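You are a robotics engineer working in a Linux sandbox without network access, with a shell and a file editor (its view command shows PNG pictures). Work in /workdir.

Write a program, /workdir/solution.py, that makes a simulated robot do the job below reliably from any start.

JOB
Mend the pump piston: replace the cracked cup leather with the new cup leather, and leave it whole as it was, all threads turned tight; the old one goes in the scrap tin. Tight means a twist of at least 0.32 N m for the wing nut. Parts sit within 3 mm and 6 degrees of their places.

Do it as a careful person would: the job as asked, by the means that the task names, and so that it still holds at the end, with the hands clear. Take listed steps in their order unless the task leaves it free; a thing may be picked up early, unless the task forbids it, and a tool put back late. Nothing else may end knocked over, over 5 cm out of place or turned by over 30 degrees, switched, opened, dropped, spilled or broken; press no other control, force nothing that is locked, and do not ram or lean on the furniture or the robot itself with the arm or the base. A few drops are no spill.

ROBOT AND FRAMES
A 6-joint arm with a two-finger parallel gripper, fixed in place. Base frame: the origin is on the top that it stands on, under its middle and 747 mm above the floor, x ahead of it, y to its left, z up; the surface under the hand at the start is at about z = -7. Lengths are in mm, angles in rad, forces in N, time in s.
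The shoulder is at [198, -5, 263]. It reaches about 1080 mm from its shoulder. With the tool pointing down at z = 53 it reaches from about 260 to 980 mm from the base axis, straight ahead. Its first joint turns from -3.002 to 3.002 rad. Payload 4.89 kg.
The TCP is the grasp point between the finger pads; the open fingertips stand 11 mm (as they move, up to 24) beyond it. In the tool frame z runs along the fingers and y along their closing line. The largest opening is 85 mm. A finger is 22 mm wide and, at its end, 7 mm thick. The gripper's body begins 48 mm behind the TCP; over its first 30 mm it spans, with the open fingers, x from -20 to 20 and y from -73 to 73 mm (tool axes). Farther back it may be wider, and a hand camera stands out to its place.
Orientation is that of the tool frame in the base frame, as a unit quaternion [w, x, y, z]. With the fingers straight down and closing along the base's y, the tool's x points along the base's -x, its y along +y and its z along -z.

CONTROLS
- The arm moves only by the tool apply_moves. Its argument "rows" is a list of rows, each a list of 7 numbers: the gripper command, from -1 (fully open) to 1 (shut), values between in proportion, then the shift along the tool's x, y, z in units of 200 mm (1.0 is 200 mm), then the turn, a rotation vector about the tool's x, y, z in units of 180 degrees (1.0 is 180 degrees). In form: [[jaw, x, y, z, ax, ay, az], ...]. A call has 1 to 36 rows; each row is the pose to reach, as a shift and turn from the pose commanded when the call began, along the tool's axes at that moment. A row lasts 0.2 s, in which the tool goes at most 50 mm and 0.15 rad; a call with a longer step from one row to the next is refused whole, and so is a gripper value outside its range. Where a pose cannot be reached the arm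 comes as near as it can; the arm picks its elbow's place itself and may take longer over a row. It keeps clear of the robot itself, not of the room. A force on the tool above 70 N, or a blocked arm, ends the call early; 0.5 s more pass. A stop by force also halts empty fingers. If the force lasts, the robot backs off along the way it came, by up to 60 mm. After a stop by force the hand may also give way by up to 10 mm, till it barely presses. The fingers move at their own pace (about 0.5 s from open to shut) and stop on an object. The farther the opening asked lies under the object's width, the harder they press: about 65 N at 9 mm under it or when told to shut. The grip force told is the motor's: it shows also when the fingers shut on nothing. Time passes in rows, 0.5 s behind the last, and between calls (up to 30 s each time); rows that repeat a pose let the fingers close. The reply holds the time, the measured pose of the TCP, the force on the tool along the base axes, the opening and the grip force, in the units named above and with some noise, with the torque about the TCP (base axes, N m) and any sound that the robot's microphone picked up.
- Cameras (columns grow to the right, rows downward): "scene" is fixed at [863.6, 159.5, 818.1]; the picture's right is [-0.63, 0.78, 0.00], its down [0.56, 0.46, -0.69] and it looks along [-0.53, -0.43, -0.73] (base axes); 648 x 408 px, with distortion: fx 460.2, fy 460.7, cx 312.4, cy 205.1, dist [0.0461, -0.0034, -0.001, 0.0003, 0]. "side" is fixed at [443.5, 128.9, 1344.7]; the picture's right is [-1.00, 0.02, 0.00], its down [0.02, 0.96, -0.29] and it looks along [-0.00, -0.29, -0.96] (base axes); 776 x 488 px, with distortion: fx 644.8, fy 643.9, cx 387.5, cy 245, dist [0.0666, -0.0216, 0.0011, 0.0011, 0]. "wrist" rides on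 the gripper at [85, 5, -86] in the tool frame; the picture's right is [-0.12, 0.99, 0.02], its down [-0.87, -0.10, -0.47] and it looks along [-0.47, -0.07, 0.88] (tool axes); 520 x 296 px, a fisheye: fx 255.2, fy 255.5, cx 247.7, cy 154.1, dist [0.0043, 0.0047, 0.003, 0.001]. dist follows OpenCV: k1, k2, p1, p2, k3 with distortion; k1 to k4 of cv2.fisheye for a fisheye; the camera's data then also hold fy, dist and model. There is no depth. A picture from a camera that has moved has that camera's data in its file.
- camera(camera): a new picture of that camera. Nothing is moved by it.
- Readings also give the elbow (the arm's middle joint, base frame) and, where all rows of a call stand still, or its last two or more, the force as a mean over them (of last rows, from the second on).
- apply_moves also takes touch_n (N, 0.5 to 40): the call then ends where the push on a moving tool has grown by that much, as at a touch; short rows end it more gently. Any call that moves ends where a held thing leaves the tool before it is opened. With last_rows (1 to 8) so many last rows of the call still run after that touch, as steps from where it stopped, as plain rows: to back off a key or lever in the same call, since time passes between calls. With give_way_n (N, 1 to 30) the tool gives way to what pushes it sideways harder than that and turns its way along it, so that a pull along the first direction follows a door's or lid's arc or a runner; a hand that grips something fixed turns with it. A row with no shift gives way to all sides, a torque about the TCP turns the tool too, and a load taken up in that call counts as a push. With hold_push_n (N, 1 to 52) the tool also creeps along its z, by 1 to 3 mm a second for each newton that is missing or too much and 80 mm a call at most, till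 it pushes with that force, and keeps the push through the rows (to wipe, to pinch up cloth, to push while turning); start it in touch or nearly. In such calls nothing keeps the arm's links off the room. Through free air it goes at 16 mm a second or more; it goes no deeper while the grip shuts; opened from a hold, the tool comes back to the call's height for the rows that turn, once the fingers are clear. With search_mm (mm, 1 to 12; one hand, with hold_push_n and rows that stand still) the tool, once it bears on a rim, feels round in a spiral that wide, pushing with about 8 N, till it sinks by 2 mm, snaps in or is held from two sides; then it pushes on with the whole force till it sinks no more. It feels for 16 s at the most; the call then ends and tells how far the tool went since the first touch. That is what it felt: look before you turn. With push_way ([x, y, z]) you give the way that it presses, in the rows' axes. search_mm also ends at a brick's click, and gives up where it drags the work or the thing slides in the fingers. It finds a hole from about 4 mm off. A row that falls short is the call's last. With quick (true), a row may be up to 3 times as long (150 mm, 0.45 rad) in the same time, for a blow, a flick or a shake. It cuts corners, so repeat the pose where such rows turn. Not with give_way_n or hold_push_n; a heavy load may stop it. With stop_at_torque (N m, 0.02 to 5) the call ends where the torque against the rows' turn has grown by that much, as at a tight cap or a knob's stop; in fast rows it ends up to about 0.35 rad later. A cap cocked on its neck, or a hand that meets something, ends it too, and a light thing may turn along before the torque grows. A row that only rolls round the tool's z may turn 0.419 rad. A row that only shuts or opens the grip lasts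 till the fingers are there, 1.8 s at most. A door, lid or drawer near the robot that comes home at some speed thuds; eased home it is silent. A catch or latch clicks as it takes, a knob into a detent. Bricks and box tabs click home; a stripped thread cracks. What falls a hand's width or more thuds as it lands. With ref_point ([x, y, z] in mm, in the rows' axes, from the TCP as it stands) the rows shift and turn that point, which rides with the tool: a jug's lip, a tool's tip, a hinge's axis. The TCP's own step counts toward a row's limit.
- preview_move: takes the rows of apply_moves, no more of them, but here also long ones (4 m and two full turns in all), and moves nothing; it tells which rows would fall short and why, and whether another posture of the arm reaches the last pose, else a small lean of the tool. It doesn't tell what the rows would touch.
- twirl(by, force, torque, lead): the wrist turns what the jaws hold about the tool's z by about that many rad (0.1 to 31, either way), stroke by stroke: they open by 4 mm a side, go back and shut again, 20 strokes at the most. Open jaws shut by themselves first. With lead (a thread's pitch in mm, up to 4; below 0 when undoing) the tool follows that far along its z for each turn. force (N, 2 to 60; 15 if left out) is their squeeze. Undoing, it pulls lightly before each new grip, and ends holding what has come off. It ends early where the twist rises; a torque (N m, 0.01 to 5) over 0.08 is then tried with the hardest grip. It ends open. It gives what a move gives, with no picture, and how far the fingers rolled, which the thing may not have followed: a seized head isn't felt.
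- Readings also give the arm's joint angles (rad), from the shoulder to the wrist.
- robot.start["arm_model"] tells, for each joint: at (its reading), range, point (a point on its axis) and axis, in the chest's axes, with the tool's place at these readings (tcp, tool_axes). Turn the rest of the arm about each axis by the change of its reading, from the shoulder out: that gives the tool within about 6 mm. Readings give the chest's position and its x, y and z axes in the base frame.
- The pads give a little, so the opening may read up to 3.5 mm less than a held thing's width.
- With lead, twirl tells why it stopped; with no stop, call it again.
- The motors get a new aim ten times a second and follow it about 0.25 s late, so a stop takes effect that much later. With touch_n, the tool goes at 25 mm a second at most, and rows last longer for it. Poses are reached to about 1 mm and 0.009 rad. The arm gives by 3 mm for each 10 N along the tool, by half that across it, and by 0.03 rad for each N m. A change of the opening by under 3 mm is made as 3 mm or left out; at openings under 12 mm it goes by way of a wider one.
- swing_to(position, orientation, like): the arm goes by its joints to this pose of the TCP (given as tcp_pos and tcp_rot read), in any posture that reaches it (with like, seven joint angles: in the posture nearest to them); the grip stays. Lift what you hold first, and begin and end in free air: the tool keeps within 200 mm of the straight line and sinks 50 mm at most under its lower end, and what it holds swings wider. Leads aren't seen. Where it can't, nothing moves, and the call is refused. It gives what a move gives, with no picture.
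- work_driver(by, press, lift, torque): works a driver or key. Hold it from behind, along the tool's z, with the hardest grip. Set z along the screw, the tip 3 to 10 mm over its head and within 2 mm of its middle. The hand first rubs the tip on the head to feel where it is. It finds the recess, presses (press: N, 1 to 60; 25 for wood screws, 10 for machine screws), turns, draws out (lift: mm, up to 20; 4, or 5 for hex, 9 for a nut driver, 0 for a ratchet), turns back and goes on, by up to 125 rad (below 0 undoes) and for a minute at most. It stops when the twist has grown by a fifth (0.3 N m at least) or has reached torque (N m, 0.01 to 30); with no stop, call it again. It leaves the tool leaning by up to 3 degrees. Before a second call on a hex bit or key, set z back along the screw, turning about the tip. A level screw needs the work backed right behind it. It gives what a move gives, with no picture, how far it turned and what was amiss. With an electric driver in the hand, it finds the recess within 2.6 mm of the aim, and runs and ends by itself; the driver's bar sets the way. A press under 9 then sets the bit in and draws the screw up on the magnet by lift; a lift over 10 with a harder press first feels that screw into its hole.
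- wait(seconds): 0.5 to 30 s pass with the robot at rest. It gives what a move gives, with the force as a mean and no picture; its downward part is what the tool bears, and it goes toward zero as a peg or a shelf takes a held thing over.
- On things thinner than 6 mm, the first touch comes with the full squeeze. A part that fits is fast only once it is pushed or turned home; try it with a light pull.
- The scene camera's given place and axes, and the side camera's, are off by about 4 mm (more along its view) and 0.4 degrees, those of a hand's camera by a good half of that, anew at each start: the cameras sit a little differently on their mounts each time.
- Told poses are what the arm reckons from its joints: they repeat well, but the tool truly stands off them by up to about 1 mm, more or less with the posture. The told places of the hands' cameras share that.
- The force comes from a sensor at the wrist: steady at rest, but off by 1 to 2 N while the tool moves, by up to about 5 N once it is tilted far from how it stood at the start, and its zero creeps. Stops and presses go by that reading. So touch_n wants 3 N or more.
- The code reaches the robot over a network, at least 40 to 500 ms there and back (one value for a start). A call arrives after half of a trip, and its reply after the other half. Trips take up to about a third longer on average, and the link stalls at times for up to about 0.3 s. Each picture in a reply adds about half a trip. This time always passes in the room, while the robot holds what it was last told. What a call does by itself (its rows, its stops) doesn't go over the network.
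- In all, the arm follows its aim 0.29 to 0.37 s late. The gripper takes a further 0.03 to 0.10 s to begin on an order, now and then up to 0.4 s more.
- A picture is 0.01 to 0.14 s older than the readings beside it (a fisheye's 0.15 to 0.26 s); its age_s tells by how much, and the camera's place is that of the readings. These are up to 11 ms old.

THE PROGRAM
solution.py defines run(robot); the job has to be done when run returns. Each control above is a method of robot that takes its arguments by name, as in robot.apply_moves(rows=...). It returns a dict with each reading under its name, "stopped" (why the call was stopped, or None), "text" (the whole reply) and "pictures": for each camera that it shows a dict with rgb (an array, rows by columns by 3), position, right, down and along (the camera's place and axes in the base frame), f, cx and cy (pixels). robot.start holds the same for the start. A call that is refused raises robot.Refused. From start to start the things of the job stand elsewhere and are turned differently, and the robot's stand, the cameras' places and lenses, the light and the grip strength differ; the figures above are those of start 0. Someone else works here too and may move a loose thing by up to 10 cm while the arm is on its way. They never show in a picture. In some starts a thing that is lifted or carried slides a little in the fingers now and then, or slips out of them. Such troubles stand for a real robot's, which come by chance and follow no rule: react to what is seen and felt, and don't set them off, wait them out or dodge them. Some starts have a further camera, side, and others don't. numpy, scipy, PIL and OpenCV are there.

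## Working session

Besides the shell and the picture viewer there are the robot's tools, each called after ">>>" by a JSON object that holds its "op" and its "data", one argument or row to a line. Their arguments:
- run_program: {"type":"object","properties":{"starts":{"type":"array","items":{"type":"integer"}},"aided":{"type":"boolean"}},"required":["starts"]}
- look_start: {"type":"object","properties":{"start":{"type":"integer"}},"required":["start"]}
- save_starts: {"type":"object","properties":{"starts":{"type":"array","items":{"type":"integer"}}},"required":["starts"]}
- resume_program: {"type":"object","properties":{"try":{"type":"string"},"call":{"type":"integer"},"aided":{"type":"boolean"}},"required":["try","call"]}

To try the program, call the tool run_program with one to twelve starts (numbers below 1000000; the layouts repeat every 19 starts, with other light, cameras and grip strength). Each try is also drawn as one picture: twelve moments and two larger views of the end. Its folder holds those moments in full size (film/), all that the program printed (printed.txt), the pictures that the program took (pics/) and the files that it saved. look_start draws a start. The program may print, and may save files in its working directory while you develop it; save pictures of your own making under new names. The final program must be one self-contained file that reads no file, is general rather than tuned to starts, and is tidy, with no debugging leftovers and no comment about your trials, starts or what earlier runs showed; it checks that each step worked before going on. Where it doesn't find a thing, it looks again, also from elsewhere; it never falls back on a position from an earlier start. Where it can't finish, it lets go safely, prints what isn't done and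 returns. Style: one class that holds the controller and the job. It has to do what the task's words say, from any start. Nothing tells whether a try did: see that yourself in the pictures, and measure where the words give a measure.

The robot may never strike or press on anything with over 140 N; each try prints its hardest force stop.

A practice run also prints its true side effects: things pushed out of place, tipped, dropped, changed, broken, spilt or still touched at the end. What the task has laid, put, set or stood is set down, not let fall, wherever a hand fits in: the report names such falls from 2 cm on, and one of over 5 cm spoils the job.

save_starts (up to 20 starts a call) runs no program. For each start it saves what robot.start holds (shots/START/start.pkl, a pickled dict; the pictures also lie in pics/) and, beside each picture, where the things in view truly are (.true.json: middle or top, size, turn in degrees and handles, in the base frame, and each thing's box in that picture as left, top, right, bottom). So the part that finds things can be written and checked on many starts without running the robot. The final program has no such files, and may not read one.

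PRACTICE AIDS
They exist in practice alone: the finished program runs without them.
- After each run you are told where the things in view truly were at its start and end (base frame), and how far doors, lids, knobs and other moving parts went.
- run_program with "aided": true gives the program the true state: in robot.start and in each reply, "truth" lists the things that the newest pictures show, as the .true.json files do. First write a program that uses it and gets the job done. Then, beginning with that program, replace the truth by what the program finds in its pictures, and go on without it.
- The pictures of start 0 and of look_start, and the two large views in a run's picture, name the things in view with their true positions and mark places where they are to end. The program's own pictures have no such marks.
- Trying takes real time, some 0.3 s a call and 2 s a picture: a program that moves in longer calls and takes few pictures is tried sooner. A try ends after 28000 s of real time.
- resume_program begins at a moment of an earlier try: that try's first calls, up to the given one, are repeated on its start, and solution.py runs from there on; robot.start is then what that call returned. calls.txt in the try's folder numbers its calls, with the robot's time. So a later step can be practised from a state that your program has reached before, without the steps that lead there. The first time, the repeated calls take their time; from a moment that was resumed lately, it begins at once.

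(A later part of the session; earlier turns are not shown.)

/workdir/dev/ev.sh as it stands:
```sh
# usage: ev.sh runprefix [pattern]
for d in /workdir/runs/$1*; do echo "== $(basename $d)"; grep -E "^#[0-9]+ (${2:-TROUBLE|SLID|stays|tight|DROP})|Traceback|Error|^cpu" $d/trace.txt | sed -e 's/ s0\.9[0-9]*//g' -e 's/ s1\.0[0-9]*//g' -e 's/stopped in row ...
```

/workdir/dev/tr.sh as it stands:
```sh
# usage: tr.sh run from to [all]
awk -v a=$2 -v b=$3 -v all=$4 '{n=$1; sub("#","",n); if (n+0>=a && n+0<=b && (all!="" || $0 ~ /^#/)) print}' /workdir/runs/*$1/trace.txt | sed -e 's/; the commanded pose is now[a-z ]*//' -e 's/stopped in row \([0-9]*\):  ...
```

>>> {"op": "run_program", "data": {
  "starts": [128,129,130,131],
  "aided": true
}}

```text
start 128: the program ran to its end; ended at 3840 s after 1303 calls; force stops 0; side effects: pp cage on the floor; picture: runs/071_start128/film.png
truly, at the start (base frame, mm): piston jig middle [431.0, -372.0, 77.0], turned 113.0 degrees; piston plate middle [431.0, -372.0, 80.0], turned 113.0 degrees; cup leather middle [609.0, -338.0, 15.0], turned 92.0 degrees; brass spreader middle [431.0, -372.0, 102.0], turned 113.0 degrees; valve cage middle [431.0, -372.0, 129.0], turned 113.0 degrees; wing nut middle [431.0, -372.0, 156.0], turned 113.0 degrees; cracked cup leather middle [431.0, -372.0, 93.0], turned 113.0 degrees; scrap tin top [169.0, -334.0, 3.0], turned 151.0 degrees; spares board middle [590.0, -383.0, 3.0], turned -166.0 degrees
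truly, at the end (base frame, mm): piston jig middle [430.0, -371.0, 77.0], turned 113.0 degrees; cup leather middle [340.0, -142.0, 7.0], turned -37.0 degrees; brass spreader middle [316.0, -237.0, 12.0], turned -50.0 degrees; valve cage middle [-917.0, 1229.0, -722.0], turned 149.0 degrees; wing nut middle [408.0, -166.0, 8.0], turned -115.0 degrees; cracked cup leather middle [166.0, -338.0, 11.0], turned 110.0 degrees; scrap tin top [168.0, -334.0, 3.0], turned 150.0 degrees; scrap tin middle [168.0, -334.0, 15.0], turned 150.0 degrees; pump piston leaflet middle [237.0, -591.0, 126.0], turned 177.0 degrees

start 129: the program ran to its end; ended at 2160 s after 751 calls; force stops 0; side effects: none; picture: runs/071_start129/film.png
truly, at the start (base frame, mm): piston jig middle [447.0, -413.0, 75.0], turned 155.0 degrees; piston plate middle [447.0, -413.0, 78.0], turned 155.0 degrees; cup leather middle [673.0, -249.0, 13.0], turned 28.0 degrees; brass spreader middle [447.0, -413.0, 100.0], turned 155.0 degrees; valve cage middle [447.0, -413.0, 127.0], turned 155.0 degrees; wing nut middle [447.0, -413.0, 155.0], turned 155.0 degrees; cracked cup leather middle [447.0, -413.0, 91.0], turned 155.0 degrees; scrap tin top [187.0, -276.0, 0.0], turned 172.0 degrees; spares board middle [684.0, -279.0, 1.0], turned -158.0 degrees
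truly, at the end (base frame, mm): piston jig middle [447.0, -413.0, 75.0], turned 155.0 degrees; piston plate middle [447.0, -413.0, 78.0], turned 156.0 degrees; cup leather middle [517.0, -172.0, 4.0], turned -8.0 degrees; brass spreader middle [622.0, -403.0, 9.0], turned -70.0 degrees; valve cage middle [548.0, -268.0, 11.0], turned -130.0 degrees; wing nut middle [384.0, -560.0, 6.0], turned 158.0 degrees; cracked cup leather middle [186.0, -277.0, 8.0], turned -113.0 degrees; scrap tin top [187.0, -275.0, 0.0], turned 173.0 degrees; pump piston leaflet middle [62.0, -521.0, 127.0], turned 179.0 degrees; scrap tin middle [187.0, -275.0, 11.0], turned 173.0 degrees

start 130: the program ran to its end; ended at 1876 s after 774 calls; force stops 0; side effects: none; picture: runs/071_start130/film.png
truly, at the start (base frame, mm): piston jig middle [485.0, -176.0, 71.0], turned 179.0 degrees; piston plate middle [485.0, -176.0, 74.0], turned 179.0 degrees; cup leather middle [780.0, -326.0, 8.0], turned 16.0 degrees; brass spreader middle [485.0, -176.0, 96.0], turned 179.0 degrees; valve cage middle [485.0, -176.0, 123.0], turned 179.0 degrees; wing nut middle [485.0, -176.0, 151.0], turned 179.0 degrees; cracked cup leather middle [485.0, -176.0, 87.0], turned 179.0 degrees; scrap tin top [254.0, -306.0, -3.0], turned -175.0 degrees
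truly, at the end (base frame, mm): piston jig middle [486.0, -175.0, 71.0], turned 179.0 degrees; piston plate middle [486.0, -174.0, 74.0], turned 178.0 degrees; cup leather middle [487.0, -174.0, 87.0], turned -57.0 degrees; brass spreader middle [486.0, -175.0, 95.0], turned 90.0 degrees; valve cage middle [487.0, -174.0, 123.0], turned 135.0 degrees; wing nut middle [486.0, -175.0, 151.0], turned 45.0 degrees; cracked cup leather middle [253.0, -308.0, 5.0], turned -173.0 degrees; scrap tin top [254.0, -306.0, -3.0], turned -175.0 degrees; scrap tin middle [254.0, -306.0, 8.0], turned -175.0 degrees; spares board middle [733.0, -266.0, -3.0], turned 171.0 degrees

start 131: the program ran to its end; ended at 3224 s after 1189 calls; force stops 0; side effects: none; picture: runs/071_start131/film.png
truly, at the start (base frame, mm): piston jig middle [533.0, -278.0, 73.0], turned -150.0 degrees; piston plate middle [533.0, -278.0, 76.0], turned -150.0 degrees; cup leather middle [725.0, -230.0, 12.0], turned -89.0 degrees; brass spreader middle [533.0, -278.0, 98.0], turned -150.0 degrees; valve cage middle [533.0, -278.0, 125.0], turned -150.0 degrees; wing nut middle [533.0, -278.0, 152.0], turned -150.0 degrees; cracked cup leather middle [533.0, -278.0, 89.0], turned -150.0 degrees; scrap tin top [320.0, -301.0, -1.0], turned -176.0 degrees
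truly, at the end (base frame, mm): piston jig middle [532.0, -279.0, 73.0], turned -150.0 degrees; piston plate middle [532.0, -279.0, 76.0], turned -150.0 degrees; cup leather middle [506.0, -30.0, 3.0], turned -155.0 degrees; brass spreader middle [477.0, -122.0, 18.0], turned 123.0 degrees; valve cage middle [311.0, -325.0, 14.0], turned -180.0 degrees; wing nut middle [573.0, -108.0, 8.0], turned -71.0 degrees; cracked cup leather middle [338.0, -272.0, 7.0], turned 101.0 degrees; scrap tin top [320.0, -301.0, -1.0], turned -175.0 degrees; spares board middle [700.0, -167.0, 0.0], turned 159.0 degrees; scrap tin middle [320.0, -301.0, 10.0], turned -175.0 degrees
```

```bash
cd /workdir && cp dev/final_v1.py solution.py; W=125 sh dev/ev.sh 071 "TROUBLE|DROP"
```

```text
== 071_start128
#166 DROP new  [391 -129] z-1 y13 t0 c190 j245 t302 154+12 ok
#186 DROP new  [463 -189] z-1 y-8 t0 c240 j185 t328 174+12 ok
#244 DROP spr  [407 -253] z-5 y-101 t90 c235 j120 t251 210+34 ok
#272 DROP spr  [326 -234] z-1 y-50 t0 c241 j172 t186 252+20 ok
#338 TROUBLE the valve cage was not found valve cage | valve cage [-917 1229] z-749 y149 t90
#389 TROUBLE the valve cage was not found valve cage | valve cage [-917 1229] z-749 y149 t90
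#440 TROUBLE the valve cage was not found valve cage | valve cage [-917 1229] z-749 y149 t90
#491 TROUBLE the valve cage was not found valve cage | valve cage [-917 1229] z-749 y149 t90
#540 TROUBLE the valve cage was not found valve cage | valve cage [-917 1229] z-749 y149 t90
#591 TROUBLE the valve cage was not found valve cage | valve cage [-917 1229] z-749 y149 t90
#639 TROUBLE the valve cage was not found valve cage | valve cage [-917 1229] z-749 y149 t90
#689 TROUBLE the valve cage was not found valve cage | valve cage [-917 1229] z-749 y149 t90
#689 DROP val  [-917 1229] z-749 y149 t90 c-241 j2092 t1903 296+393 the valve cage was not found
#887 TROUBLE the wing nut could not be stood up wing nut | wing nut [567 -267] z-7 y29 t120
#972 DROP win  [555 -395] z1 y30 t120 c159 j126 t390 708+264 ok
#1035 TROUBLE the arm fell short wing nut | wing nut [408 -166] z-7 y-115 t120
#1075 TROUBLE the arm fell short wing nut | wing nut [408 -166] z-7 y-115 t120
#1111 TROUBLE the arm fell short wing nut | wing nut [408 -166] z-7 y-115 t120
#1147 TROUBLE the arm fell short wing nut | wing nut [408 -166] z-7 y-115 t120
#1187 TROUBLE the arm fell short wing nut | wing nut [408 -166] z-7 y-115 t120
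#1224 TROUBLE the arm fell short wing nut | wing nut [408 -166] z-7 y-115 t120
#1260 TROUBLE the arm fell short wing nut | wing nut [408 -166] z-7 y-115 t120
#1300 TROUBLE the arm fell short wing nut | wing nut [408 -166] z-7 y-115 t120
#1300 DROP win  [247 -415] z-7 y65 t120 c70 j188 t112 981+319 the arm fell short
cpu 2573
== 071_start129
#89 TROUBLE the held thing left the tool; the commanded pose is now the measured one valve cage | valve cage [447 -413] z112 
#211 DROP new  [315 -386] z-3 y-153 t180 c81 j135 t167 172+39 ok
#238 TROUBLE the fingers met something over the new leather new leather | new leather [362 -298] z-12 y-2 t43
#253 DROP new  [360 -299] z-10 y-8 t46 c180 j143 t172 219+34 ok
#299 TROUBLE the held thing left the tool; the commanded pose is now the measured one spreader | spreader [392 -121] z-12 y-9
#333 TROUBLE the held thing left the tool; the commanded pose is now the measured one spreader | spreader [480 17] z-3 y-37 t
#363 DROP spr  [566 -180] z-10 y-178 t90 c270 j260 t388 277+86 ok
#392 DROP spr  [357 -233] z-3 y-71 t180 c237 j201 t172 371+21 ok
#454 DROP val  [341 -485] z-11 y5 t90 c70 j128 t259 418+36 ok
#483 TROUBLE the arm was blocked (forearm on something outside); the commanded pose is now the measured one valve cage | valv
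#552 DROP val  [363 -532] z-10 y-19 t90 c90 j146 t310 463+89 ok
#581 DROP val  [546 -311] z-3 y-130 t180 c230 j141 t358 560+21 ok
#624 TROUBLE the arm fell short wing nut | wing nut [384 -560] z-9 y158 t120
#627 TROUBLE the arm fell short wing nut | wing nut [384 -560] z-9 y158 t120
#647 TROUBLE the arm fell short wing nut | wing nut [384 -560] z-9 y158 t120
#672 TROUBLE the arm fell short wing nut | wing nut [384 -560] z-9 y158 t120
#693 TROUBLE the arm fell short wing nut | wing nut [384 -560] z-9 y158 t120
#720 TROUBLE the arm was blocked (forearm on something outside); the commanded pose is now the measured one wing nut | wing n
#744 TROUBLE the arm fell short wing nut | wing nut [384 -560] z-9 y158 t120
#748 TROUBLE the arm fell short wing nut | wing nut [384 -560] z-9 y158 t120
#748 DROP win  [384 -560] z-9 y158 t120 c100 j160 t345 606+142 the arm fell short
cpu 781
== 071_start130
#182 DROP new  [371 -57] z-8 y-35 t0 c172 j165 t274 174+8 ok
#202 DROP new  [365 -171] z-8 y-56 t0 c237 j120 t174 190+12 ok
#247 DROP spr  [486 -3] z73 y61 t64 c125 j173 t380 226+21 ok
#277 DROP spr  [519 -412] z-8 y32 t180 c72 j238 t283 256+21 ok
#321 TROUBLE the valve cage is not in the fingers valve cage | valve cage [621 -67] z-8 y-150 t0
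#389 DROP val  [621 -67] z-8 y-150 t0 c200 j174 t436 301+88 ok
#418 DROP val  [472 22] z-8 y-10 t0 c100 j198 t393 397+21 ok
#447 DROP val  [570 -275] z67 y40 t60 c178 j130 t316 427+20 ok
#512 DROP win  [621 -310] z-8 y-155 t0 c175 j190 t365 472+40 ok
#556 DROP win  [621 -310] z-8 y-155 t0 c175 j190 t365 521+35 ok
cpu 331
== 071_start131
#67 TROUBLE the wing nut binds on the rod wing nut | wing nut [532 -279] z147 y-161 t0
#198 DROP new  [413 -34] z-5 y-138 t0 c181 j272 t286 174+24 ok
#218 DROP new  [484 -172] z-5 y-157 t0 c273 j117 t211 206+12 ok
#263 DROP spr  [436 -75] z-5 y-147 t0 c225 j225 t257 242+21 ok
#313 TROUBLE the spreader was not found spreader | spreader [475 -120] z-14 y135 t90
#361 TROUBLE the spreader was not found spreader | spreader [475 -120] z-14 y135 t90
#410 TROUBLE the spreader was not found spreader | spreader [475 -120] z-14 y135 t90
#459 TROUBLE the spreader was not found spreader | spreader [475 -120] z-14 y135 t90
#509 TROUBLE the spreader was not found spreader | spreader [475 -120] z-14 y135 t90
#558 TROUBLE the spreader was not found spreader | spreader [475 -120] z-14 y135 t90
#607 TROUBLE the spreader was not found spreader | spreader [475 -120] z-14 y135 t90
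#655 TROUBLE the spreader was not found spreader | spreader [475 -120] z-14 y135 t90
#655 DROP spr  [475 -120] z-14 y135 t90 c270 j169 t241 271+384 the spreader was not found
#694 DROP val  [401 -93] z-5 y-133 t0 c240 j227 t226 674+20 ok
#744 TROUBLE the valve cage was not found valve cage | valve cage [312 -325] z-1 y180 t0
#793 TROUBLE the valve cage was not found valve cage | valve cage [312 -325] z-1 y180 t0
#841 TROUBLE the valve cage was not found valve cage | valve cage [312 -325] z-1 y180 t0
#890 TROUBLE the valve cage was not found valve cage | valve cage [312 -325] z-1 y180 t0
#939 TROUBLE the valve cage was not found valve cage | valve cage [312 -325] z-1 y180 t0
#988 TROUBLE the valve cage was not found valve cage | valve cage [312 -325] z-1 y180 t0
#1036 TROUBLE the valve cage was not found valve cage | valve cage [312 -325] z-1 y180 t0
#1086 TROUBLE the valve cage was not found valve cage | valve cage [312 -325] z-1 y180 t0
#1086 DROP val  [312 -325] z-1 y180 t0 c120 j225 t21 702+384 the valve cage was not found
#1138 DROP win  [427 -219] z-5 y45 t0 c217 j121 t137 1118+20 ok
#1181 DROP win  [569 -160] z-11 y19 t120 c311 j124 t288 1146+35 ok
cpu 807
```

```bash
cd /workdir; f() { W=200 sh dev/tr.sh $1 $2 $3 all | sed -e 's/ T\[[^]]*\]//' -e 's/ F\[[^]]*\]//' -e 's/valve cage/VC/g; s/wing nut/WN/g; s/stopped in row//' | cut -c1-140; }; f 071_start129 478 484; echo; f 071_start129 622 628; f 071_start129 718 721;  echo; f 071_start128 1033 1036; sh dev/tr.sh 071_start128 708 1036 | grep -E " (grip|set down) " | sed 's/wing nut/WN/g'
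```

```text
   479 t1280 look_round r8 p[357.8 -540.4 197.8] y-199.9 j2.20 w85.2 g0  
#480 see part VC <[358.3 -545.8 14.6] y160.4 t90.5 sc0.61> 0.47 True [0.21 0.22] | VC [363 -532] z-10 y-19 t90
#480 grip VC [360.1 -540.8 26.3 1.23 -0.50 0.00] 3.03 358.5 | VC [363 -532] z-10 y-19 t90
   481 t1288 travel r25 p[355.7 -551.4 138.5] y-22.4 j-0.90 w55.2 g0  
   482 t1293 travel r19 p[354.3 -559.6 61.9] y70.3 j-2.68 w55.2 g0  
   483 t1297 grip r19 p[357.6 -559.7 68.5] y70.2 j-2.67 w55.2 g0  11: the arm was blocked (forearm on 
#483 TROUBLE  11: the arm was blocked (forearm on something outside)| VC [363 -532] z-10 y-19 t90
   484 t1298 let_go r2 p[357.9 -559.4 68.6] y70.2 j-2.65 w55.2 g0  

#622 see part WN <[388.0 -549.6 11.8] y-22.3 t122.0 sc0.51> 0.44 False [0.21 0.28 0.32] | WN [384 -560] z-9 y158 t120
#622 grip WN [379.3 -570.3 21.6 1.18 -0.50 0.00] 5.29 0.00 | WN [384 -560] z-9 y158 t120
   623 t1708 travel r25 p[378.5 -572.0 112.9] y6.5 j-1.38 w65.3 g0  
   624 t1712 travel r15 p[377.7 -582.8 44.8] y67.8 j-2.62 w65.3 g0  
#624 TROUBLE the arm fell short WN | WN [384 -560] z-9 y158 t120
   625 t1713 let_go r2 p[377.1 -581.0 43.2] y67.7 j-2.62 w65.3 g0  
   626 t1715 let_go r1 p[377.8 -581.0 42.4] y67.6 j-2.62 w73.2 g0  
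   627 t1718 rise r10 p[377.0 -580.4 206.4] y67.6 j-2.46 w73.2 g0  
#627 TROUBLE the arm fell short WN | WN [384 -560] z-9 y158 t120
   628 t1719 let_go r2 p[376.9 -580.4 206.3] y67.6 j-2.45 w73.2 g0  
   718 t2055 travel r25 p[376.3 -573.7 85.2] y6.3 j-1.38 w65.3 g0  
   719 t2059 travel r15 p[375.4 -581.9 40.2] y67.5 j-2.61 w65.3 g0  
   720 t2062 grip r10 p[377.0 -591.0 50.1] y67.6 j-2.61 w65.3 g0  7: the arm was blocked (forearm on  
#720 TROUBLE  7: the arm was blocked (forearm on something outside)| WN [384 -560] z-9 y158 t120
   721 t2063 let_go r2 p[376.9 -591.0 50.1] y67.4 j-2.59 w65.3 g0  

#1033 see part WN <[628.9 -345.3 14.1] y-75.7 t118.2 sc0.29> 0.10 False [0.11 0.12 0.10] | WN [408 -166] z-7 y-115 t120
   1034 t2804 travel r36 p[-29.9 -564.0 264.9] y-139.8 j0.47 w85.3 g0  
   1035 t2805 travel r3 p[-30.0 -564.1 265.1] y-139.8 j0.47 w85.3 g0  out of reach, approached as far as the arm can: row 1 (row 1: the arm 
#1035 TROUBLE the arm fell short WN | WN [408 -166] z-7 y-115 t120
   1036 t2806 let_go r2 p[-29.9 -564.0 265.2] y-139.8 j0.47 w85.3 g0  
#729 grip WN [561.2 -405.4 33.0 -1.06 0.50 0.00] 9.98 0.00 | WN [555 -395] z1 y30 t120
#737 set down WN True 0.66 20.8 -0.50 | WN [561 -257] z-1 y29 t63
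#768 grip WN [572.9 -277.8 24.8 -1.06 0.50 0.00] 9.98 0.00 | WN [567 -267] z-7 y29 t120
#776 set down WN True 0.62 21.2 -0.50 | WN [562 -257] z-1 y29 t63
#803 grip WN [572.8 -277.6 24.8 -1.07 0.50 0.00] 9.93 0.00 | WN [567 -267] z-7 y29 t120
#811 set down WN True 0.71 20.7 -0.50 | WN [561 -257] z-1 y29 t63
#842 grip WN [572.4 -277.2 25.6 -1.07 0.50 0.00] 9.92 0.00 | WN [567 -267] z-7 y29 t120
#850 set down WN True 0.74 20.5 -0.50 | WN [562 -258] z-1 y29 t63
#877 grip WN [573.3 -277.8 24.7 -1.06 0.50 0.00] 9.99 0.00 | WN [568 -268] z-7 y29 t120
#885 set down WN True 1.05 20.3 -0.50 | WN [561 -257] z-1 y29 t63
#918 grip WN [572.7 -277.2 24.2 -1.07 0.50 0.00] 10.1 0.00 | WN [567 -267] z-7 y29 t120
#926 set down WN True 0.73 20.0 -0.50 | WN [568 -248] z-1 y89 t63
#949 grip WN [591.1 -248.6 24.6 -3.17 -0.50 0.00] 5.27 0.00 | WN [579 -248] z-7 y89 t120
#957 set down WN True 14.4 5.30 1.30 | WN [554 -244] z13 y-152 t18
#962 set down WN True 7.03 5.11 1.30 | WN [427 -175] z5 y-122 t17
#968 grip WN [431.9 -178.1 28.7 -0.56 0.00 0.00] 0.00 0.00 | WN [432 -178] z-1 y-122 t0
#998 grip WN [252.5 -417.6 22.5 -3.57 0.00 0.00] 8.37 1311.7 | WN [247 -415] z-7 y65 t120
#1007 set down WN True 3.95 7.49 1.30 | WN [423 -173] z2 y-115 t46
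```

```bash
cd /workdir; ls; ls dev; wc -l solution.py dev/job.py dev/vis.py dev/job_v4.py dev/job_v5.py; cmp solution.py dev/final_v1.py && echo same
```

```text
dev
my
pics
runs
shots
solution.py
start0
base.py
cal.pkl
cam.py
coarse.py
data.py
dbg.py
e1.py
e2.py
e3.py
e4.py
e5.py
e6.py
e7.py
e8.py
ev.sh
final.py
final_v1.py
job.py
job_v1.py
job_v2.py
job_v3.py
job_v4.py
job_v5.py
mk.sh
mont.py
res.py
shots.py
t1.py
t10.py
t11.py
t12.py
t13.py
t14.py
t15.py
t16.py
t17.py
t18.py
t19.py
t2.py
t20.py
t21.py
t22.py
t23.py
t24.py
t3.py
t4.py
t5.py
t6.py
t7.py
t8.py
t9.py
tools_m.py
tools_ov.py
tr.sh
vis.py
vis_v1.py
vis_v2.py
vis_v3.py
vis_v4.py
vis_v5.py
wrap.py
x1.py
x10.py
x11.py
x12.py
x13.py
x14.py
x15.py
x2.py
x3.py
x4.py
x5.py
x6.py
x7.py
x8.py
x9.py
  1397 solution.py
   918 dev/job.py
   528 dev/vis.py
   903 dev/job_v4.py
   909 dev/job_v5.py
  4655 total
same
```

```bash
cd /workdir; cat dev/job.py
```

```text
class PistonJob:
    """The arm's controller and the job.  A step that does not work raises RuntimeError and is tried afresh."""

    def __init__(self, robot):
        self.robot = robot
        self.reading = robot.start
        self.told = self.tool()  # the pose that the robot counts its rows from
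        self.aim = stop_at(*self.told.p, heading(self.told.R[:, 1]) - np.pi / 2)
        self.width = 85.
        self.mount = np.zeros(6)  # how far the hand's camera sits off its given place and axes
        self.jig = self.tin = self.held = self.room = self.colours = None
        self.survey = []  # pictures of the whole bench, from over the jig
        self.stack = ['old leather', 'spreader', 'valve cage', NUT]  # what is on the rod, from the plate up
        self.lying = {}  # where the loose parts were last seen
        self.fallen = set()  # the parts that may lie on another face
        self.blocked = []  # places of the bench that proved not to be free
        self.shunned = []  # stops at which a step went wrong

    # ------------------------------------------------------------ moving

    def tool(self):
        w, x, y, z = self.reading['tcp_rot']
        return pose(self.reading['tcp_pos'], Rotation.from_quat([x, y, z, w]).as_matrix())

    def push(self):
        """The upward force on the tool."""
        return self.reading.get('mean force', self.reading['force'])[2]

    def twist(self):
        return self.reading['wrist_torque'][2]

    def go(self, *stops, width=None, rest=0, pace=BRISK, **limits):
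        """Moves through the stops, or sets the opening where one is a plain number.  Tells whether a limit ended it."""
        self.width = self.width if width is None else width
        here, path = self.aim, []
        for stop in stops:
            if np.isscalar(stop):
                self.width = stop
                path.append((here, stop))
                continue
            stop = moved(stop, min(0., headroom(stop) - stop[2]))
            shift, turn = np.linalg.norm((stop - here)[:3]), np.linalg.norm((stop - here)[3:])
            rolls = shift < .4 * turn and not np.any([stop[4:], here[4:]])
            count = max(1, int(np.ceil(max(shift / pace, turn / (.395 if rolls else .135)))))
            first = 0 if rolls and not path else 1
            path += [(row, self.width) for row in np.linspace(here, stop, count + 1)[first:]]
            here = stop
        path += [(here, self.width)] * rest
        while path:
            count = next((i for i, (row, _) in enumerate(path[:36]) if abs(row[3] - self.aim[3]) > np.pi + 1e-6), 36)
            if self.send(path[:count], limits):
                return True
            path = path[count:]
        return False

    def send(self, path, limits):
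        rows = []
        for stop, width in path:
            step = relative(self.told, tool_pose(stop))
            turn = Rotation.from_matrix(step.R).as_rotvec()
            if np.linalg.norm(turn) > 3 and turn[2] * (stop[3] - self.aim[3]) > 0:
                turn = -turn
            rows.append([float(v) for v in (np.clip(1 - width / 42.5, -1, 1), *step.p / 200, *turn / np.pi)])
        self.reading = self.robot.apply_moves(rows=rows, **limits)
        why, tool = self.reading['stopped'], self.tool()
        short = not why and np.linalg.norm(tool.p - path[-1][0][:3]) > 6 + GIVE * np.linalg.norm(self.reading['force'])
        if not why and not short:
            self.aim = path[-1][0]
            self.told = tool_pose(self.aim)
            return False
        ends = [self.aim] + [stop for stop, _ in path]
        line = np.vstack([np.linspace(a, b, 200) for a, b in zip(ends, ends[1:])])
        turned = (line[:, 3] + np.pi / 2 - heading(tool.R[:, 1]) + np.pi) % (2 * np.pi) - np.pi
        nearest = np.argmin(np.linalg.norm(line[:, :3] - tool.p, axis=1) + 50 * abs(turned))
        self.aim, self.told = line[nearest], tool_pose(line[nearest])
        if "row's line" not in (why or ''):
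            self.aim[:3], self.told = tool.p, tool
        if short or 'asked' not in why:
            self.aim[3] -= turned[nearest]
            self.aim[4:] = np.round([20 * np.arctan2(tool.R[2, 0], -tool.R[2, 2]), -20 * tool.R[2, 1]]) / 20
            raise RuntimeError(why or 'the arm fell short')
        return True

    def feel_down(self, goal, over, under, force):
        """Comes down, at a creep from so far over a stop to so far under it; tells whether it touched something."""
        return self.go(*[moved(goal, up) for up in np.r_[over:-under:-CREEP, -under]], touch_n=force)

    def wrist_zero(self, point):
        """The hand's yaw over a point at which the wrist's last joint is in the middle of its range."""
        turned = (bearing(point) - bearing(self.aim) + np.pi) % (2 * np.pi) - np.pi
        return self.aim[3] + self.reading['joint angles'][-1] + turned

    def clearance(self, points):
        """How far points lie before the leaflets, the robot's stand and the bench's edge; beyond them it is below 0."""
        cells = (np.atleast_2d(points)[:, :2] - self.room.cells[0, 0, :2]) / self.room.step
        columns, rows = np.clip(cells.round().astype(int), 0, len(self.room.cells) - 1).T
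        return self.room.clearance[rows, columns]

    def crowding(self, stop):
        """Grows as the hand and wrist at a stop come near the leaflets, the jig or the ends of the arm's reach."""
        hand = place(tool_pose(stop), HAND)
        points = np.vstack([hand, wrist_underside(stop)])
        heights = points[:, 2] - self.jig.p[2]
        gaps = np.where(heights < 300, self.clearance(points) + LEAFLET_SLOPE * heights, np.inf)
        if np.linalg.norm(stop[:2] - self.jig.p[:2]) > 20:
            from_rod = np.linalg.norm((points - self.jig.p)[:, :2], axis=1)
            gaps = np.minimum(gaps, 1.5 * np.maximum(from_rod - 35, points[:, 2] - self.level(ROD_TOP) - 15))
        gaps = np.r_[gaps, 2 * (np.linalg.norm(hand[:, :2], axis=1) - 215)]
        wrist = np.linalg.norm(place(tool_pose(stop), -330 * UP)[:2])
        return (np.clip(45 - gaps, 0, 90) ** 2).sum() + 3 * max(0., 345 - wrist, wrist - 890) ** 2

    def yaws(self, point, base, every, limit=ROLL_LIMIT):
        """The yaws that lie whole steps from a base and within the wrist's range over a point."""
        zero = self.wrist_zero(point)
        yaws = base + every * (np.arange(-12, 13) + round((zero - base) / every))
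        return yaws[abs(yaws - zero) <= limit]

    def awkwardness(self, stop):
        """Grows with a stop's crowding, its likeness to one where a step went wrong, and the turn that it takes."""
        gaps = [relative(tool_pose(moved(stop, other[2] - stop[2])), tool_pose(other)) for other in self.shunned]
        likeness = sum(np.exp(-(gap.p @ gap.p) / 900 - 12 * (2 - abs(gap.R[1, 1]) - gap.R[2, 2])) for gap in gaps)
        return (self.crowding(stop) + 1500 * likeness
                + 10 * abs(stop[3] - self.aim[3]) + 5 * (stop[3] - self.wrist_zero(stop)) ** 2)

    def best_stop(self, point, base=None, every=np.pi / 6, lean=0.):
        """The stop just over a point of the bench whose yaw keeps the hand and its camera clearest."""
        yaws = self.yaws(point, self.aim[3] if base is None else base, every, ROLL_LIMIT if lean < .6 else 1.6)
        return min((stop_at(*point[:2], self.jig.p[2] + 30, yaw, lean) for yaw in yaws), key=self.awkwardness)

    def best_yaw(self, point, *steps, lean=0.):
        return self.best_stop(point, *steps, lean=lean)[3]

    def travel(self, goal, width=None):
        """Goes up, across and down to a stop, just over whatever stands near the way; a part is carried slowly."""
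        length = np.linalg.norm((goal - self.aim)[:2])
        way = np.linspace(self.aim, goal, 2 + int(length / 28))
        if length > 25 or np.linalg.norm((goal - self.aim)[3:]) > .4:
            from_rod, room = np.linalg.norm(way[:, :2] - self.jig.p[:2], axis=1), self.clearance(way)
            lower = np.clip(1.25 * np.minimum(from_rod - 75, room), 0, 125)
            z = np.maximum(way[:, 2], np.where(room > 0, self.level(ROD_TOP) + 55 - lower, 330.))
            way[:, 2], way[:, 4:] = np.minimum(np.maximum.accumulate(z), np.maximum.accumulate(z[::-1])[::-1]), 0.
        else:
            way[:, 2] = way[:, 2].max()
        first, last = moved(self.aim, way[0, 2] - self.aim[2]), moved(goal, way[-1, 2] - goal[2])
        self.go(first, *way, last, goal, width=width, rest=1, pace=GENTLE if self.held else BRISK)

    def rise(self, height):
        """Goes straight up to a height, if it is lower, and sets the hand upright."""
        lifted = moved(self.aim, max(0., height - self.aim[2]))
        self.go(lifted, upright(lifted), rest=1)

    def level(self, height):
        """The z of a height of the jig's model."""
        return self.jig.p[2] + self.jig.s * height

    def over_rod(self, z, yaw=None):
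        return stop_at(*self.jig.p[:2], z, self.aim[3] if yaw is None else yaw)

    # ------------------------------------------------------------ looking

    def look(self):
        picture = self.robot.camera(camera='wrist')['pictures']['wrist']
        view = hand_view(picture, self.tool(), self.reading['gripper_width'], self.mount)
        view.stop = self.aim
        return view

    def look_round(self, count, step):
        """Pictures from where the hand is, with a roll of the wrist between them."""
        zero, span = self.wrist_zero(self.aim), step * (count - 1)
        way = 1 if self.aim[3] < zero else -1
        first = zero + way * np.clip(way * (self.aim[3] - zero), -ROLL_LIMIT, ROLL_LIMIT - span)
        views = []
        for yaw in first + way * step * np.arange(count):
            if abs(yaw - self.aim[3]) > .01:
                self.go(moved(self.aim, turn=yaw - self.aim[3]), rest=1)
            views.append(self.see_held() if self.held else self.look())
        return views

    def look_down_on(self, point, z):
        self.travel(stop_at(*point[:2], z, self.best_yaw(point)), width=None if self.held else 85.)
        return self.look_round(4, np.pi / 2)

    def jig_in(self, views, guess, radius):
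        """The whole piston on its jig, fitted to pictures from on high."""
        shape = jig_shape(self.stack)
        poses = [pose([*guess.p[:2], -5.], rot(turn * UP) @ guess.R, .97) for turn in (-.16, -.08, 0, .08, .16)]
        start = scan(views, shape, poses, radius, 3., 1)[0]
        return fit(views, shape, start, [3, 3, 6, 0, 0, .1, .03], mount_slack=[2, 2, 0, .005, .005, 0])

    def find_jig(self):
        """Goes over the likeliest places in the fixed cameras' pictures, then along the bench, till the jig shows."""
        groups = [[make_view(picture)] for picture in self.robot.start['pictures'].values()]
        places = [guess.p for guess in green_plates(groups, 6 * UP, 900, 6., 2)]
        places += [rot((heading(places[0]) + a) * UP) @ [520., 0, 0] for a in (0, -.6, .6, -1.2, 1.2)]
        self.rise(400.)
        for spot in places:
            for _ in range(2):
                arc = np.linspace([np.hypot(*self.aim[:2]), heading(self.aim), self.aim[3]],
                                  [np.hypot(*spot[:2]), heading(spot), self.wrist_zero(spot) - 2.7], 5)[1:]
                self.go(*[stop_at(r * np.cos(a), r * np.sin(a), 400., yaw) for r, a, yaw in arc], rest=1)
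                self.survey = self.look_round(4, np.pi / 2)
                guess = green_plates([self.survey], np.array([*spot[:2], 6.]), 350, 4., 1)[0]
                jig = self.jig_in(self.survey, guess, 18)
                log('jig', guess.score, jig)
                if jig.score < .35:
                    break
                if np.linalg.norm((jig.p - spot)[:2]) < 60:
                    self.jig = jig
                    return
                spot = jig.p
        raise RuntimeError('the jig was not found')

    def measure_jig(self):
        """Finds the rod from close by and, as it is seen from all sides, how the camera sits on the hand."""
        def refit(names, start, mount):
            views = [remount(view, mount) for view in self.survey + close]
            start = scan(views[-4:], jig_shape(names), [start], 6, 1., 1)[0]
            at = fit(views, jig_shape(names), start, [3, 3, 4, 0, 0, .1, .02], mount_slack=[3, 3, 0, .005, .005, 0],
                     reaches=(4, 3, 2, 2, 1.5, 1.5))
            at.mount += mount
            return at

        self.go(self.over_rod(400.), self.over_rod(self.level(ROD_TOP) + 55, self.aim[3] + .7), rest=1)
        close = self.look_round(4, np.pi / 2)
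        jig = max((refit(self.stack[:-1], self.jig, np.r_[shift, 0, 0, 0]) for shift in grid(3.5, 3.5)),
                  key=lambda at: at.score)
        nut = relative(jig, self.nut_in([remount(view, jig.mount) for view in close], jig))
        jig = refit(self.stack if abs(nut.R[0, 0]) > .995 else self.stack[:-1], jig, jig.mount)
        score = match([remount(view, jig.mount) for view in close], jig_shape(self.stack[:-1]), jig)[0]
        log('measured', jig, jig.mount, score)
        if score < .33:
            raise RuntimeError('the jig is not where it was seen')
        self.jig = jig
        self.shift_mount(jig.mount)

    def shift_mount(self, change):
        self.mount = self.mount + change
        self.survey = [remount(view, change) for view in self.survey]

    def nut_in(self, views, jig):
        """The wing nut's pose on the rod."""
        shape = part_shape(NUT)
        lifts = np.outer(np.arange(-2., 14), UP)
        poses = []
        for yaw in np.arange(0, np.pi, np.pi / 36):
            at = pose(place(jig, PARTS[NUT].seat * UP), rot(yaw * UP), jig.s)
            scores = match(views, shape, at, lifts, 1.)
            poses.append((scores.max(), pose(at.p + lifts[scores.argmax()], at.R, at.s)))
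        start = max(poses, key=lambda item: item[0])[1]
        return fit(views, shape, start, [.5, .5, 1, 0, 0, .1, 0], reaches=(2, 1.5, 1.5))

    def coolness(self, top):
        """0 where the top view has the bench's colour, 1 where it is grey."""
        return np.clip((self.colours.wood - top.warmth) / max(self.colours.wood - self.colours.grey, .15), 0, 1)

    def tin_in(self, views, centre, radius):
        top = top_view(views, np.array([*centre[:2], self.jig.p[2] + 22]), radius + 100, 4.)
        cool = self.coolness(top)
        allowed = (distance(top, self.jig.p) > 100) & (distance(top, centre) < radius)
        return best_patches(top, patch_scores(top, cool, 1 - cool, 143, 123) * allowed, 1)[0]

    def map_bench(self):
        """Takes the bench's colour, the tin's place and the clearance from tall things out of the survey."""
        top = top_view(self.survey, self.jig.p + 10 * UP, 520, 5.)
        around = top.seen & (abs(distance(top, self.jig.p) - 160) < 60)
        x, y, _ = np.moveaxis(abs((top.cells - self.jig.p) @ self.jig.R), -1, 0)
        wood, grey = np.median(top.warmth[around]), np.median(top.warmth[(abs(x - 58) < 8) & (y < 40)]) + .1
        self.colours = Bag(wood=wood, grey=grey, worn=wood - .14)
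< truncated lines 271-593 >
...vel(ROD_TOP) + 14 - foot)), touch_n=11):
            raise RuntimeError(f'the {self.held.name} binds on the rod')
        self.check_grip()
        self.stack.remove(self.held.name)

    def lifts_alone(self):
        """Lifts the held spreader or leather most of the way, and looks whether the part under it has stayed."""
        self.go(moved(self.aim, 55 * self.jig.s), touch_n=11)
        views = [self.see_held()]
        bare, clad = (evidence(views, jig_shape(names)[2:], self.jig) for names in ([], ['old leather']))
        log('stays', self.held.name[:3], bare, clad)
        return clad > max(bare, 0.) if self.held.name == 'spreader' else bare > 10

    def shear(self, height):
        """Cants the hand and squeezes with one finger over a height of the stack and one under it, to part it there."""
        low = self.over_rod(self.level(height) + reach_of_tips(50.)) + stop_at(*4 * self.told.R[:, 1], cant=.2)
        high = self.over_rod(low[2] + 25)
        self.travel(high, width=74.)
        self.go(moved(low, 12), low, pace=8, rest=1)
        self.go(self.span('spreader') - 5, low, low, 74., high, pace=8)

    def over_rod_end(self, yaw):
        """Brings the held part over the rod and looks at both; gives the stop that sets its foot on the rod's end."""
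        for _ in range(3):
            self.travel(self.carrying(place(self.jig, ROD_TOP * UP) + 14 * UP, yaw))
            jig = self.track_jig([self.see_held()], self.stack)
            shift = np.linalg.norm(jig.p - self.jig.p)
            log('over rod', jig.score, jig.p - self.jig.p)
            if jig.score < .3:
                break
            if shift < 1.5:
                return self.carrying(place(self.jig, ROD_TOP * UP), yaw)
            self.jig = jig
        raise RuntimeError('the jig is not where it was')

    def put_on(self):
        """Feels the held part's hole on to the rod, slides it down to its seat and lets go."""
        name, yaw = self.held.name, self.best_yaw(self.jig.p)
        for radius in (0., 0., .9, 1.8):
            aimed = self.over_rod_end(yaw)
            self.go(moved(aimed, 12), pace=6)
            for angle in np.linspace(0, 2 * np.pi, 1 + int(6 * radius), endpoint=False):
                goal = aimed + radius * stop_at(np.cos(yaw + angle), np.sin(yaw + angle), 0)
                seat = moved(goal, self.level(PARTS[name].seat) - self.level(ROD_TOP))
                self.go(moved(self.aim, goal[2] + 4 - self.aim[2]), moved(goal, 4), pace=6, rest=1)
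                self.feel_down(goal, 3, 8, 4)
                for force in (6, 9, 12):
                    if seat[2] + 4 < self.aim[2] < goal[2] - 3.5:
                        self.feel_down(seat, 4, 6, force)
                log('slid', name, radius, angle, self.aim[2] - goal[2], self.aim[2] - seat[2])
                if self.aim[2] < seat[2] + 4:
                    self.release()
                    return
        raise RuntimeError(f'the {name} does not go on to the rod')

    # ------------------------------------------------------------ the wing nut

    def see_nut(self):
        nut = self.see_jig(NUT)
        if NUT not in self.stack:
            raise RuntimeError('the wing nut is not on the rod')
        return nut

    def nut_yaw(self, axis, highest):
        """The greatest yaw, up to so far from the middle of the wrist's range, that lays the tool's x along an axis."""
        top = self.wrist_zero(self.jig.p) + highest
        return top - (top - heading(axis)) % np.pi

    def bear_on_nut(self, nut, highest):
        """Sets the fingertips on the nut's hub, shuts them on its wings and holds the jig down through them.

        Where the hub is felt also tells how high the camera sits on the hand.  Gives the twist read in free air and
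        the push asked of the arm.
        """
        hub = nut.p[2] + HUB_TOP * self.jig.s
        goal = self.over_rod(hub + reach_of_tips(13.), self.nut_yaw(nut.R[:, 0], highest))
        self.travel(moved(goal, 25), width=13.)
        zero = self.twist()
        touched = self.feel_down(goal, 13, 14, 4)
        self.go(rest=2)
        error = self.tool().p[2] - goal[2]
        log('felt', touched, error)
        if not touched or abs(error) > 11:
            raise RuntimeError("the wing nut's hub was not felt where it was seen")
        self.jig.p[2] += error
        self.shift_mount(np.array([0, 0, -error, 0, 0, 0]))
        self.go(0., rest=2)
        if not 3.5 < self.reading['gripper_width'] < 9:
            raise RuntimeError('the wings are not between the fingers')
        self.go(pressed(self.aim, .75 * HOLD_DOWN), pace=4, rest=3)
        more = np.clip(HOLD_DOWN - self.push(), 0., .4 * HOLD_DOWN)
        self.go(pressed(self.aim, more), pace=3, rest=2)
        return Bag(zero=zero, push=.75 * HOLD_DOWN + more)

    def turn_nut(self, hold, turn):
        """Turns the nut by a small step; gives the twist against it."""
        self.go(screwed(self.aim, turn / 2), screwed(self.aim, turn))
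        return np.sign(turn) * (hold.zero - self.twist())

    def leave_nut(self, hold):
        eased = pressed(self.aim, -hold.push)
        self.go(eased, eased, eased, 14., pace=4)
        self.rise(self.level(ROD_TOP) + 55)

    def loosen(self, _):
        """Turns the nut back, with the jig held down, till it runs freely."""
        hold, twists = self.bear_on_nut(self.see_nut(), 1.), []
        while len(twists) < 3 or max(twists[-3:]) > .14 and len(twists) < 20 and not stalls(twists):
            twists.append(self.turn_nut(hold, .08))
        log('loose', twists)
        self.leave_nut(hold)
        if twists[-1] > .25:
            raise RuntimeError('the wing nut does not come loose')

    def regrip(self, stop, turn):
        """Lets go of the wings' ends at a stop and takes them again after a turn."""
        self.go(stop, self.span(NUT) + 12, moved(stop, turn=turn), moved(stop, turn=turn), self.width)
        self.check_grip()

    def nut_holds(self):
        """Pulls lightly at the held nut, and tells whether its thread keeps it on the rod."""
        start = self.aim
        self.go(moved(start, 2.5), rest=3)
        pull = self.held.zero - self.push()
        log('pull', pull, start[2])
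        if pull > 2.8:
            self.go(start)
        return pull > 2.8

    def unscrew(self, nut):
        """Turns the loose nut off by the ends of its wings."""
        self.grip_on_rod(NUT, nut, self.nut_yaw(nut.R[:, 1], .5))
        end = self.wrist_zero(self.jig.p) + ROLL_LIMIT - .1
        for _ in range(26):
            if self.go(screwed(self.aim, end - self.aim[3]), stop_at_torque=.3):
                raise RuntimeError('the wing nut binds')
            if compose(self.tool(), self.held.at).p[2] > self.level(ROD_TOP) - 5 and not self.nut_holds():
                self.clear_rod()
                return
            self.regrip(self.aim, -np.pi)
        raise RuntimeError('the wing nut does not come off')

    def start_nut(self):
        """Sets the held nut on the rod's end, turns it till its thread has taken and lets go."""
        first = self.wrist_zero(self.jig.p) + ROLL_LIMIT - .1
        for _ in range(5):
            goal = self.over_rod_end(first)
            self.go(moved(goal, 12), moved(goal, 4), pace=6, rest=3)
            self.held.zero = self.push()
            self.feel_down(goal, 3, 8, 3)
            log('nut touch', self.aim[2] - goal[2])
            foot = place(self.jig, ROD_TOP * UP) + (self.aim[2] - goal[2] - 1.5) * UP
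            turns = np.linspace(0, -2 * ROLL_LIMIT + .2, 42)
            if self.go(*[self.carrying(foot + a * PITCH / (2 * np.pi) * UP, first + a) for a in turns],
                       stop_at_torque=.25):
                self.go(*[self.carrying(foot, yaw) for yaw in np.linspace(self.aim[3], first, 42)])
                continue
            self.go(moved(self.aim, 1.5))
            if self.nut_holds():
                self.release()
                return
        raise RuntimeError("the wing nut's thread does not take")

    def run_down(self, nut, way):
        """Turns the nut this far down the rod under a light push; tells whether it ran freely."""
        self.grip_on_rod(NUT, nut, self.nut_yaw(nut.R[:, 1], ROLL_LIMIT))
        end, left = self.wrist_zero(self.jig.p) - .5, 2 * np.pi * way / PITCH
        while True:
            here, turn = self.aim, min(left, max(self.aim[3] - end, 0.))
            strokes = [screwed(pressed(here, 14), -a) for a in np.linspace(0, turn, 2 + int(turn / .2))]
            bound = self.go(*strokes, stop_at_torque=.15)
            left -= turn
            if bound or left < .1:
                break
            self.regrip(screwed(here, -turn), np.pi)
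        if not bound:
            self.go(screwed(here, -turn))
        self.release()
        return not bound

    def wrench(self, nut):
        """Turns the nut on with the jig held down; tells whether it went from running lightly to tight in this grip.

        A seated nut can stick when it is taken anew, and then feels tighter than it is.  So the grip is changed only
        while the nut runs freely, and one that resists from the first is backed off.
        """
        hold, twists = self.bear_on_nut(nut, ROLL_LIMIT), [0.]
        end = self.wrist_zero(self.jig.p) - ROLL_LIMIT
        while min(twists[-2:]) < TWIST and not stalls(twists):
            free = max(twists[-2:]) < .11
            if self.aim[3] < end + 1.5 * free:
                break
            twists.append(self.turn_nut(hold, -.14 if free and len(twists) > 3 else -.06))
        self.leave_nut(hold)
        log('tight', twists[1:4], len(twists), twists[-12:])
        tight = min(twists[-2:]) >= TIGHT
        if tight and sum(twist < TIGHT for twist in twists[1:]) < 4:
            self.loosen(NUT)
            return False
        if stalls(twists) and not tight:
            raise RuntimeError('the jig turns with the wing nut')
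        return tight

    def tighten(self, _):
        """Runs the nut down on to the cage and turns it tight; one that binds high up is started afresh."""
        free, tight = True, False
        for _ in range(12):
            nut = self.see_nut()
            gap = nut.p[2] - self.level(PARTS[NUT].seat)
            log('gap', gap)
            if gap < 2.5 and tight:
                return
            if gap < 2.5:
                tight = self.wrench(nut)
            elif free:
                free = self.run_down(nut, gap - 1.)
            else:
                self.unscrew(nut)
                self.start_nut()
                free = True
        raise RuntimeError('the wing nut does not come tight')

    # ------------------------------------------------------------ the job

    def take_off(self, name):
        """Takes the top part off the rod, or up from where it fell, and puts it aside or in the tin."""
        seen = self.see_jig(name)
        if name not in self.stack:
            self.pick_up(name)
        elif name == NUT:
            self.unscrew(seen)
        else:
            seat = pose(place(self.jig, PARTS[name].seat * UP), self.jig.R, self.jig.s)
            self.grip_on_rod(name, seat, self.best_yaw(self.jig.p))
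            if name in JOINTS and not self.lifts_alone():
                self.let_go()
                self.shear(JOINTS[name])
                raise RuntimeError(f'the {name} clings to the part under it')
            self.clear_rod()
        if name == 'old leather':
            self.scrap()
        else:
            self.park()

    def scrap(self):
        """Sets the held leather down in the middle of the tin, and checks that the tin is round it."""
        name = self.held.name
        self.see_tin()
        if not self.set_down(np.array([*self.tin.p[:2], self.jig.p[2] + 6]), self.tin_yaw(), extra=8.):
            raise RuntimeError('the leather met something over the tin')
        self.see_tin()
        if np.linalg.norm((self.tin.p - self.lying[name].p)[:2]) > 40:
            raise RuntimeError('the leather is not in the tin')

    def refit(self, name):
        """Fetches a part and puts it on the rod, unless it is there."""
        if name not in self.stack:
            self.pick_up(name)
            if name == NUT:
                self.start_nut()
            else:
                self.put_on()
            self.see_jig(name)
        if name not in self.stack:
            raise RuntimeError(f'the {name} is not on the rod')

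    def let_go(self):
        """Empties the hand safely, lifts it clear and makes sure of where the arm aims."""
        self.go(rest=2)
        if self.held and self.gripping():
            foot = compose(self.tool(), self.held.at).p
            if np.linalg.norm((foot - self.jig.p)[:2]) < 5 and foot[2] < self.level(ROD_TOP) - 2:
                self.go(moved(self.aim, -80), pace=CREEP, touch_n=5)
                self.release()
            else:
                self.park()
        else:
            if self.held:
                self.fallen.add(self.held.name)
                self.lying[self.held.name] = pose([*self.aim[:2], self.jig.p[2]])
            self.held = None
            self.go(min(85., max(self.width, self.reading['gripper_width'] + 8)))
        self.rise(ROD_TOP + 55)
        if np.linalg.norm(self.tool().p - self.told.p) > 2:
            self.told = self.tool()

    def attempt(self, step, name):
        """Does a step, afresh after each trouble; gives the last trouble, or None once the step has worked."""
        trouble = None
        for _ in range(8):
            try:
                if trouble:
                    self.let_go()
                    if name:
                        self.see_jig(name)
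                step(name)
                return None
            except (RuntimeError, self.robot.Refused) as error:
                trouble = str(error) or 'a call was refused'
                self.shunned.append(self.aim)
                log('TROUBLE', trouble, name)
        return trouble

    def run(self, first=0):
        steps = [('find the things', self.take_stock, None), ('loosen the wing nut', self.loosen, NUT)]
        steps += [(f'take the {name} off', self.take_off, name) for name in (NUT, 'valve cage', 'spreader')]
        steps += [('put the old leather in the scrap tin', self.take_off, 'old leather')]
        steps += [(f'put the {name} on', self.refit, name) for name in ('new leather', 'spreader', 'valve cage', NUT)]
        steps += [('tighten the wing nut', self.tighten, NUT)]
        steps = steps[first:]
        while steps:
            log('STEP', 11 - len(steps), steps[0][0])
            trouble = self.attempt(*steps[0][1:])
            if trouble:
                print(f'Stopped: {trouble}. Not done: ' + '; '.join(step[0] for step in steps) + '.')
                break
            steps.pop(0)
        self.attempt(self.stand_clear, None)

    def stand_clear(self, _):
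        self.let_go()
        self.rise(320.)


def run(robot):
    PistonJob(robot).run()
```

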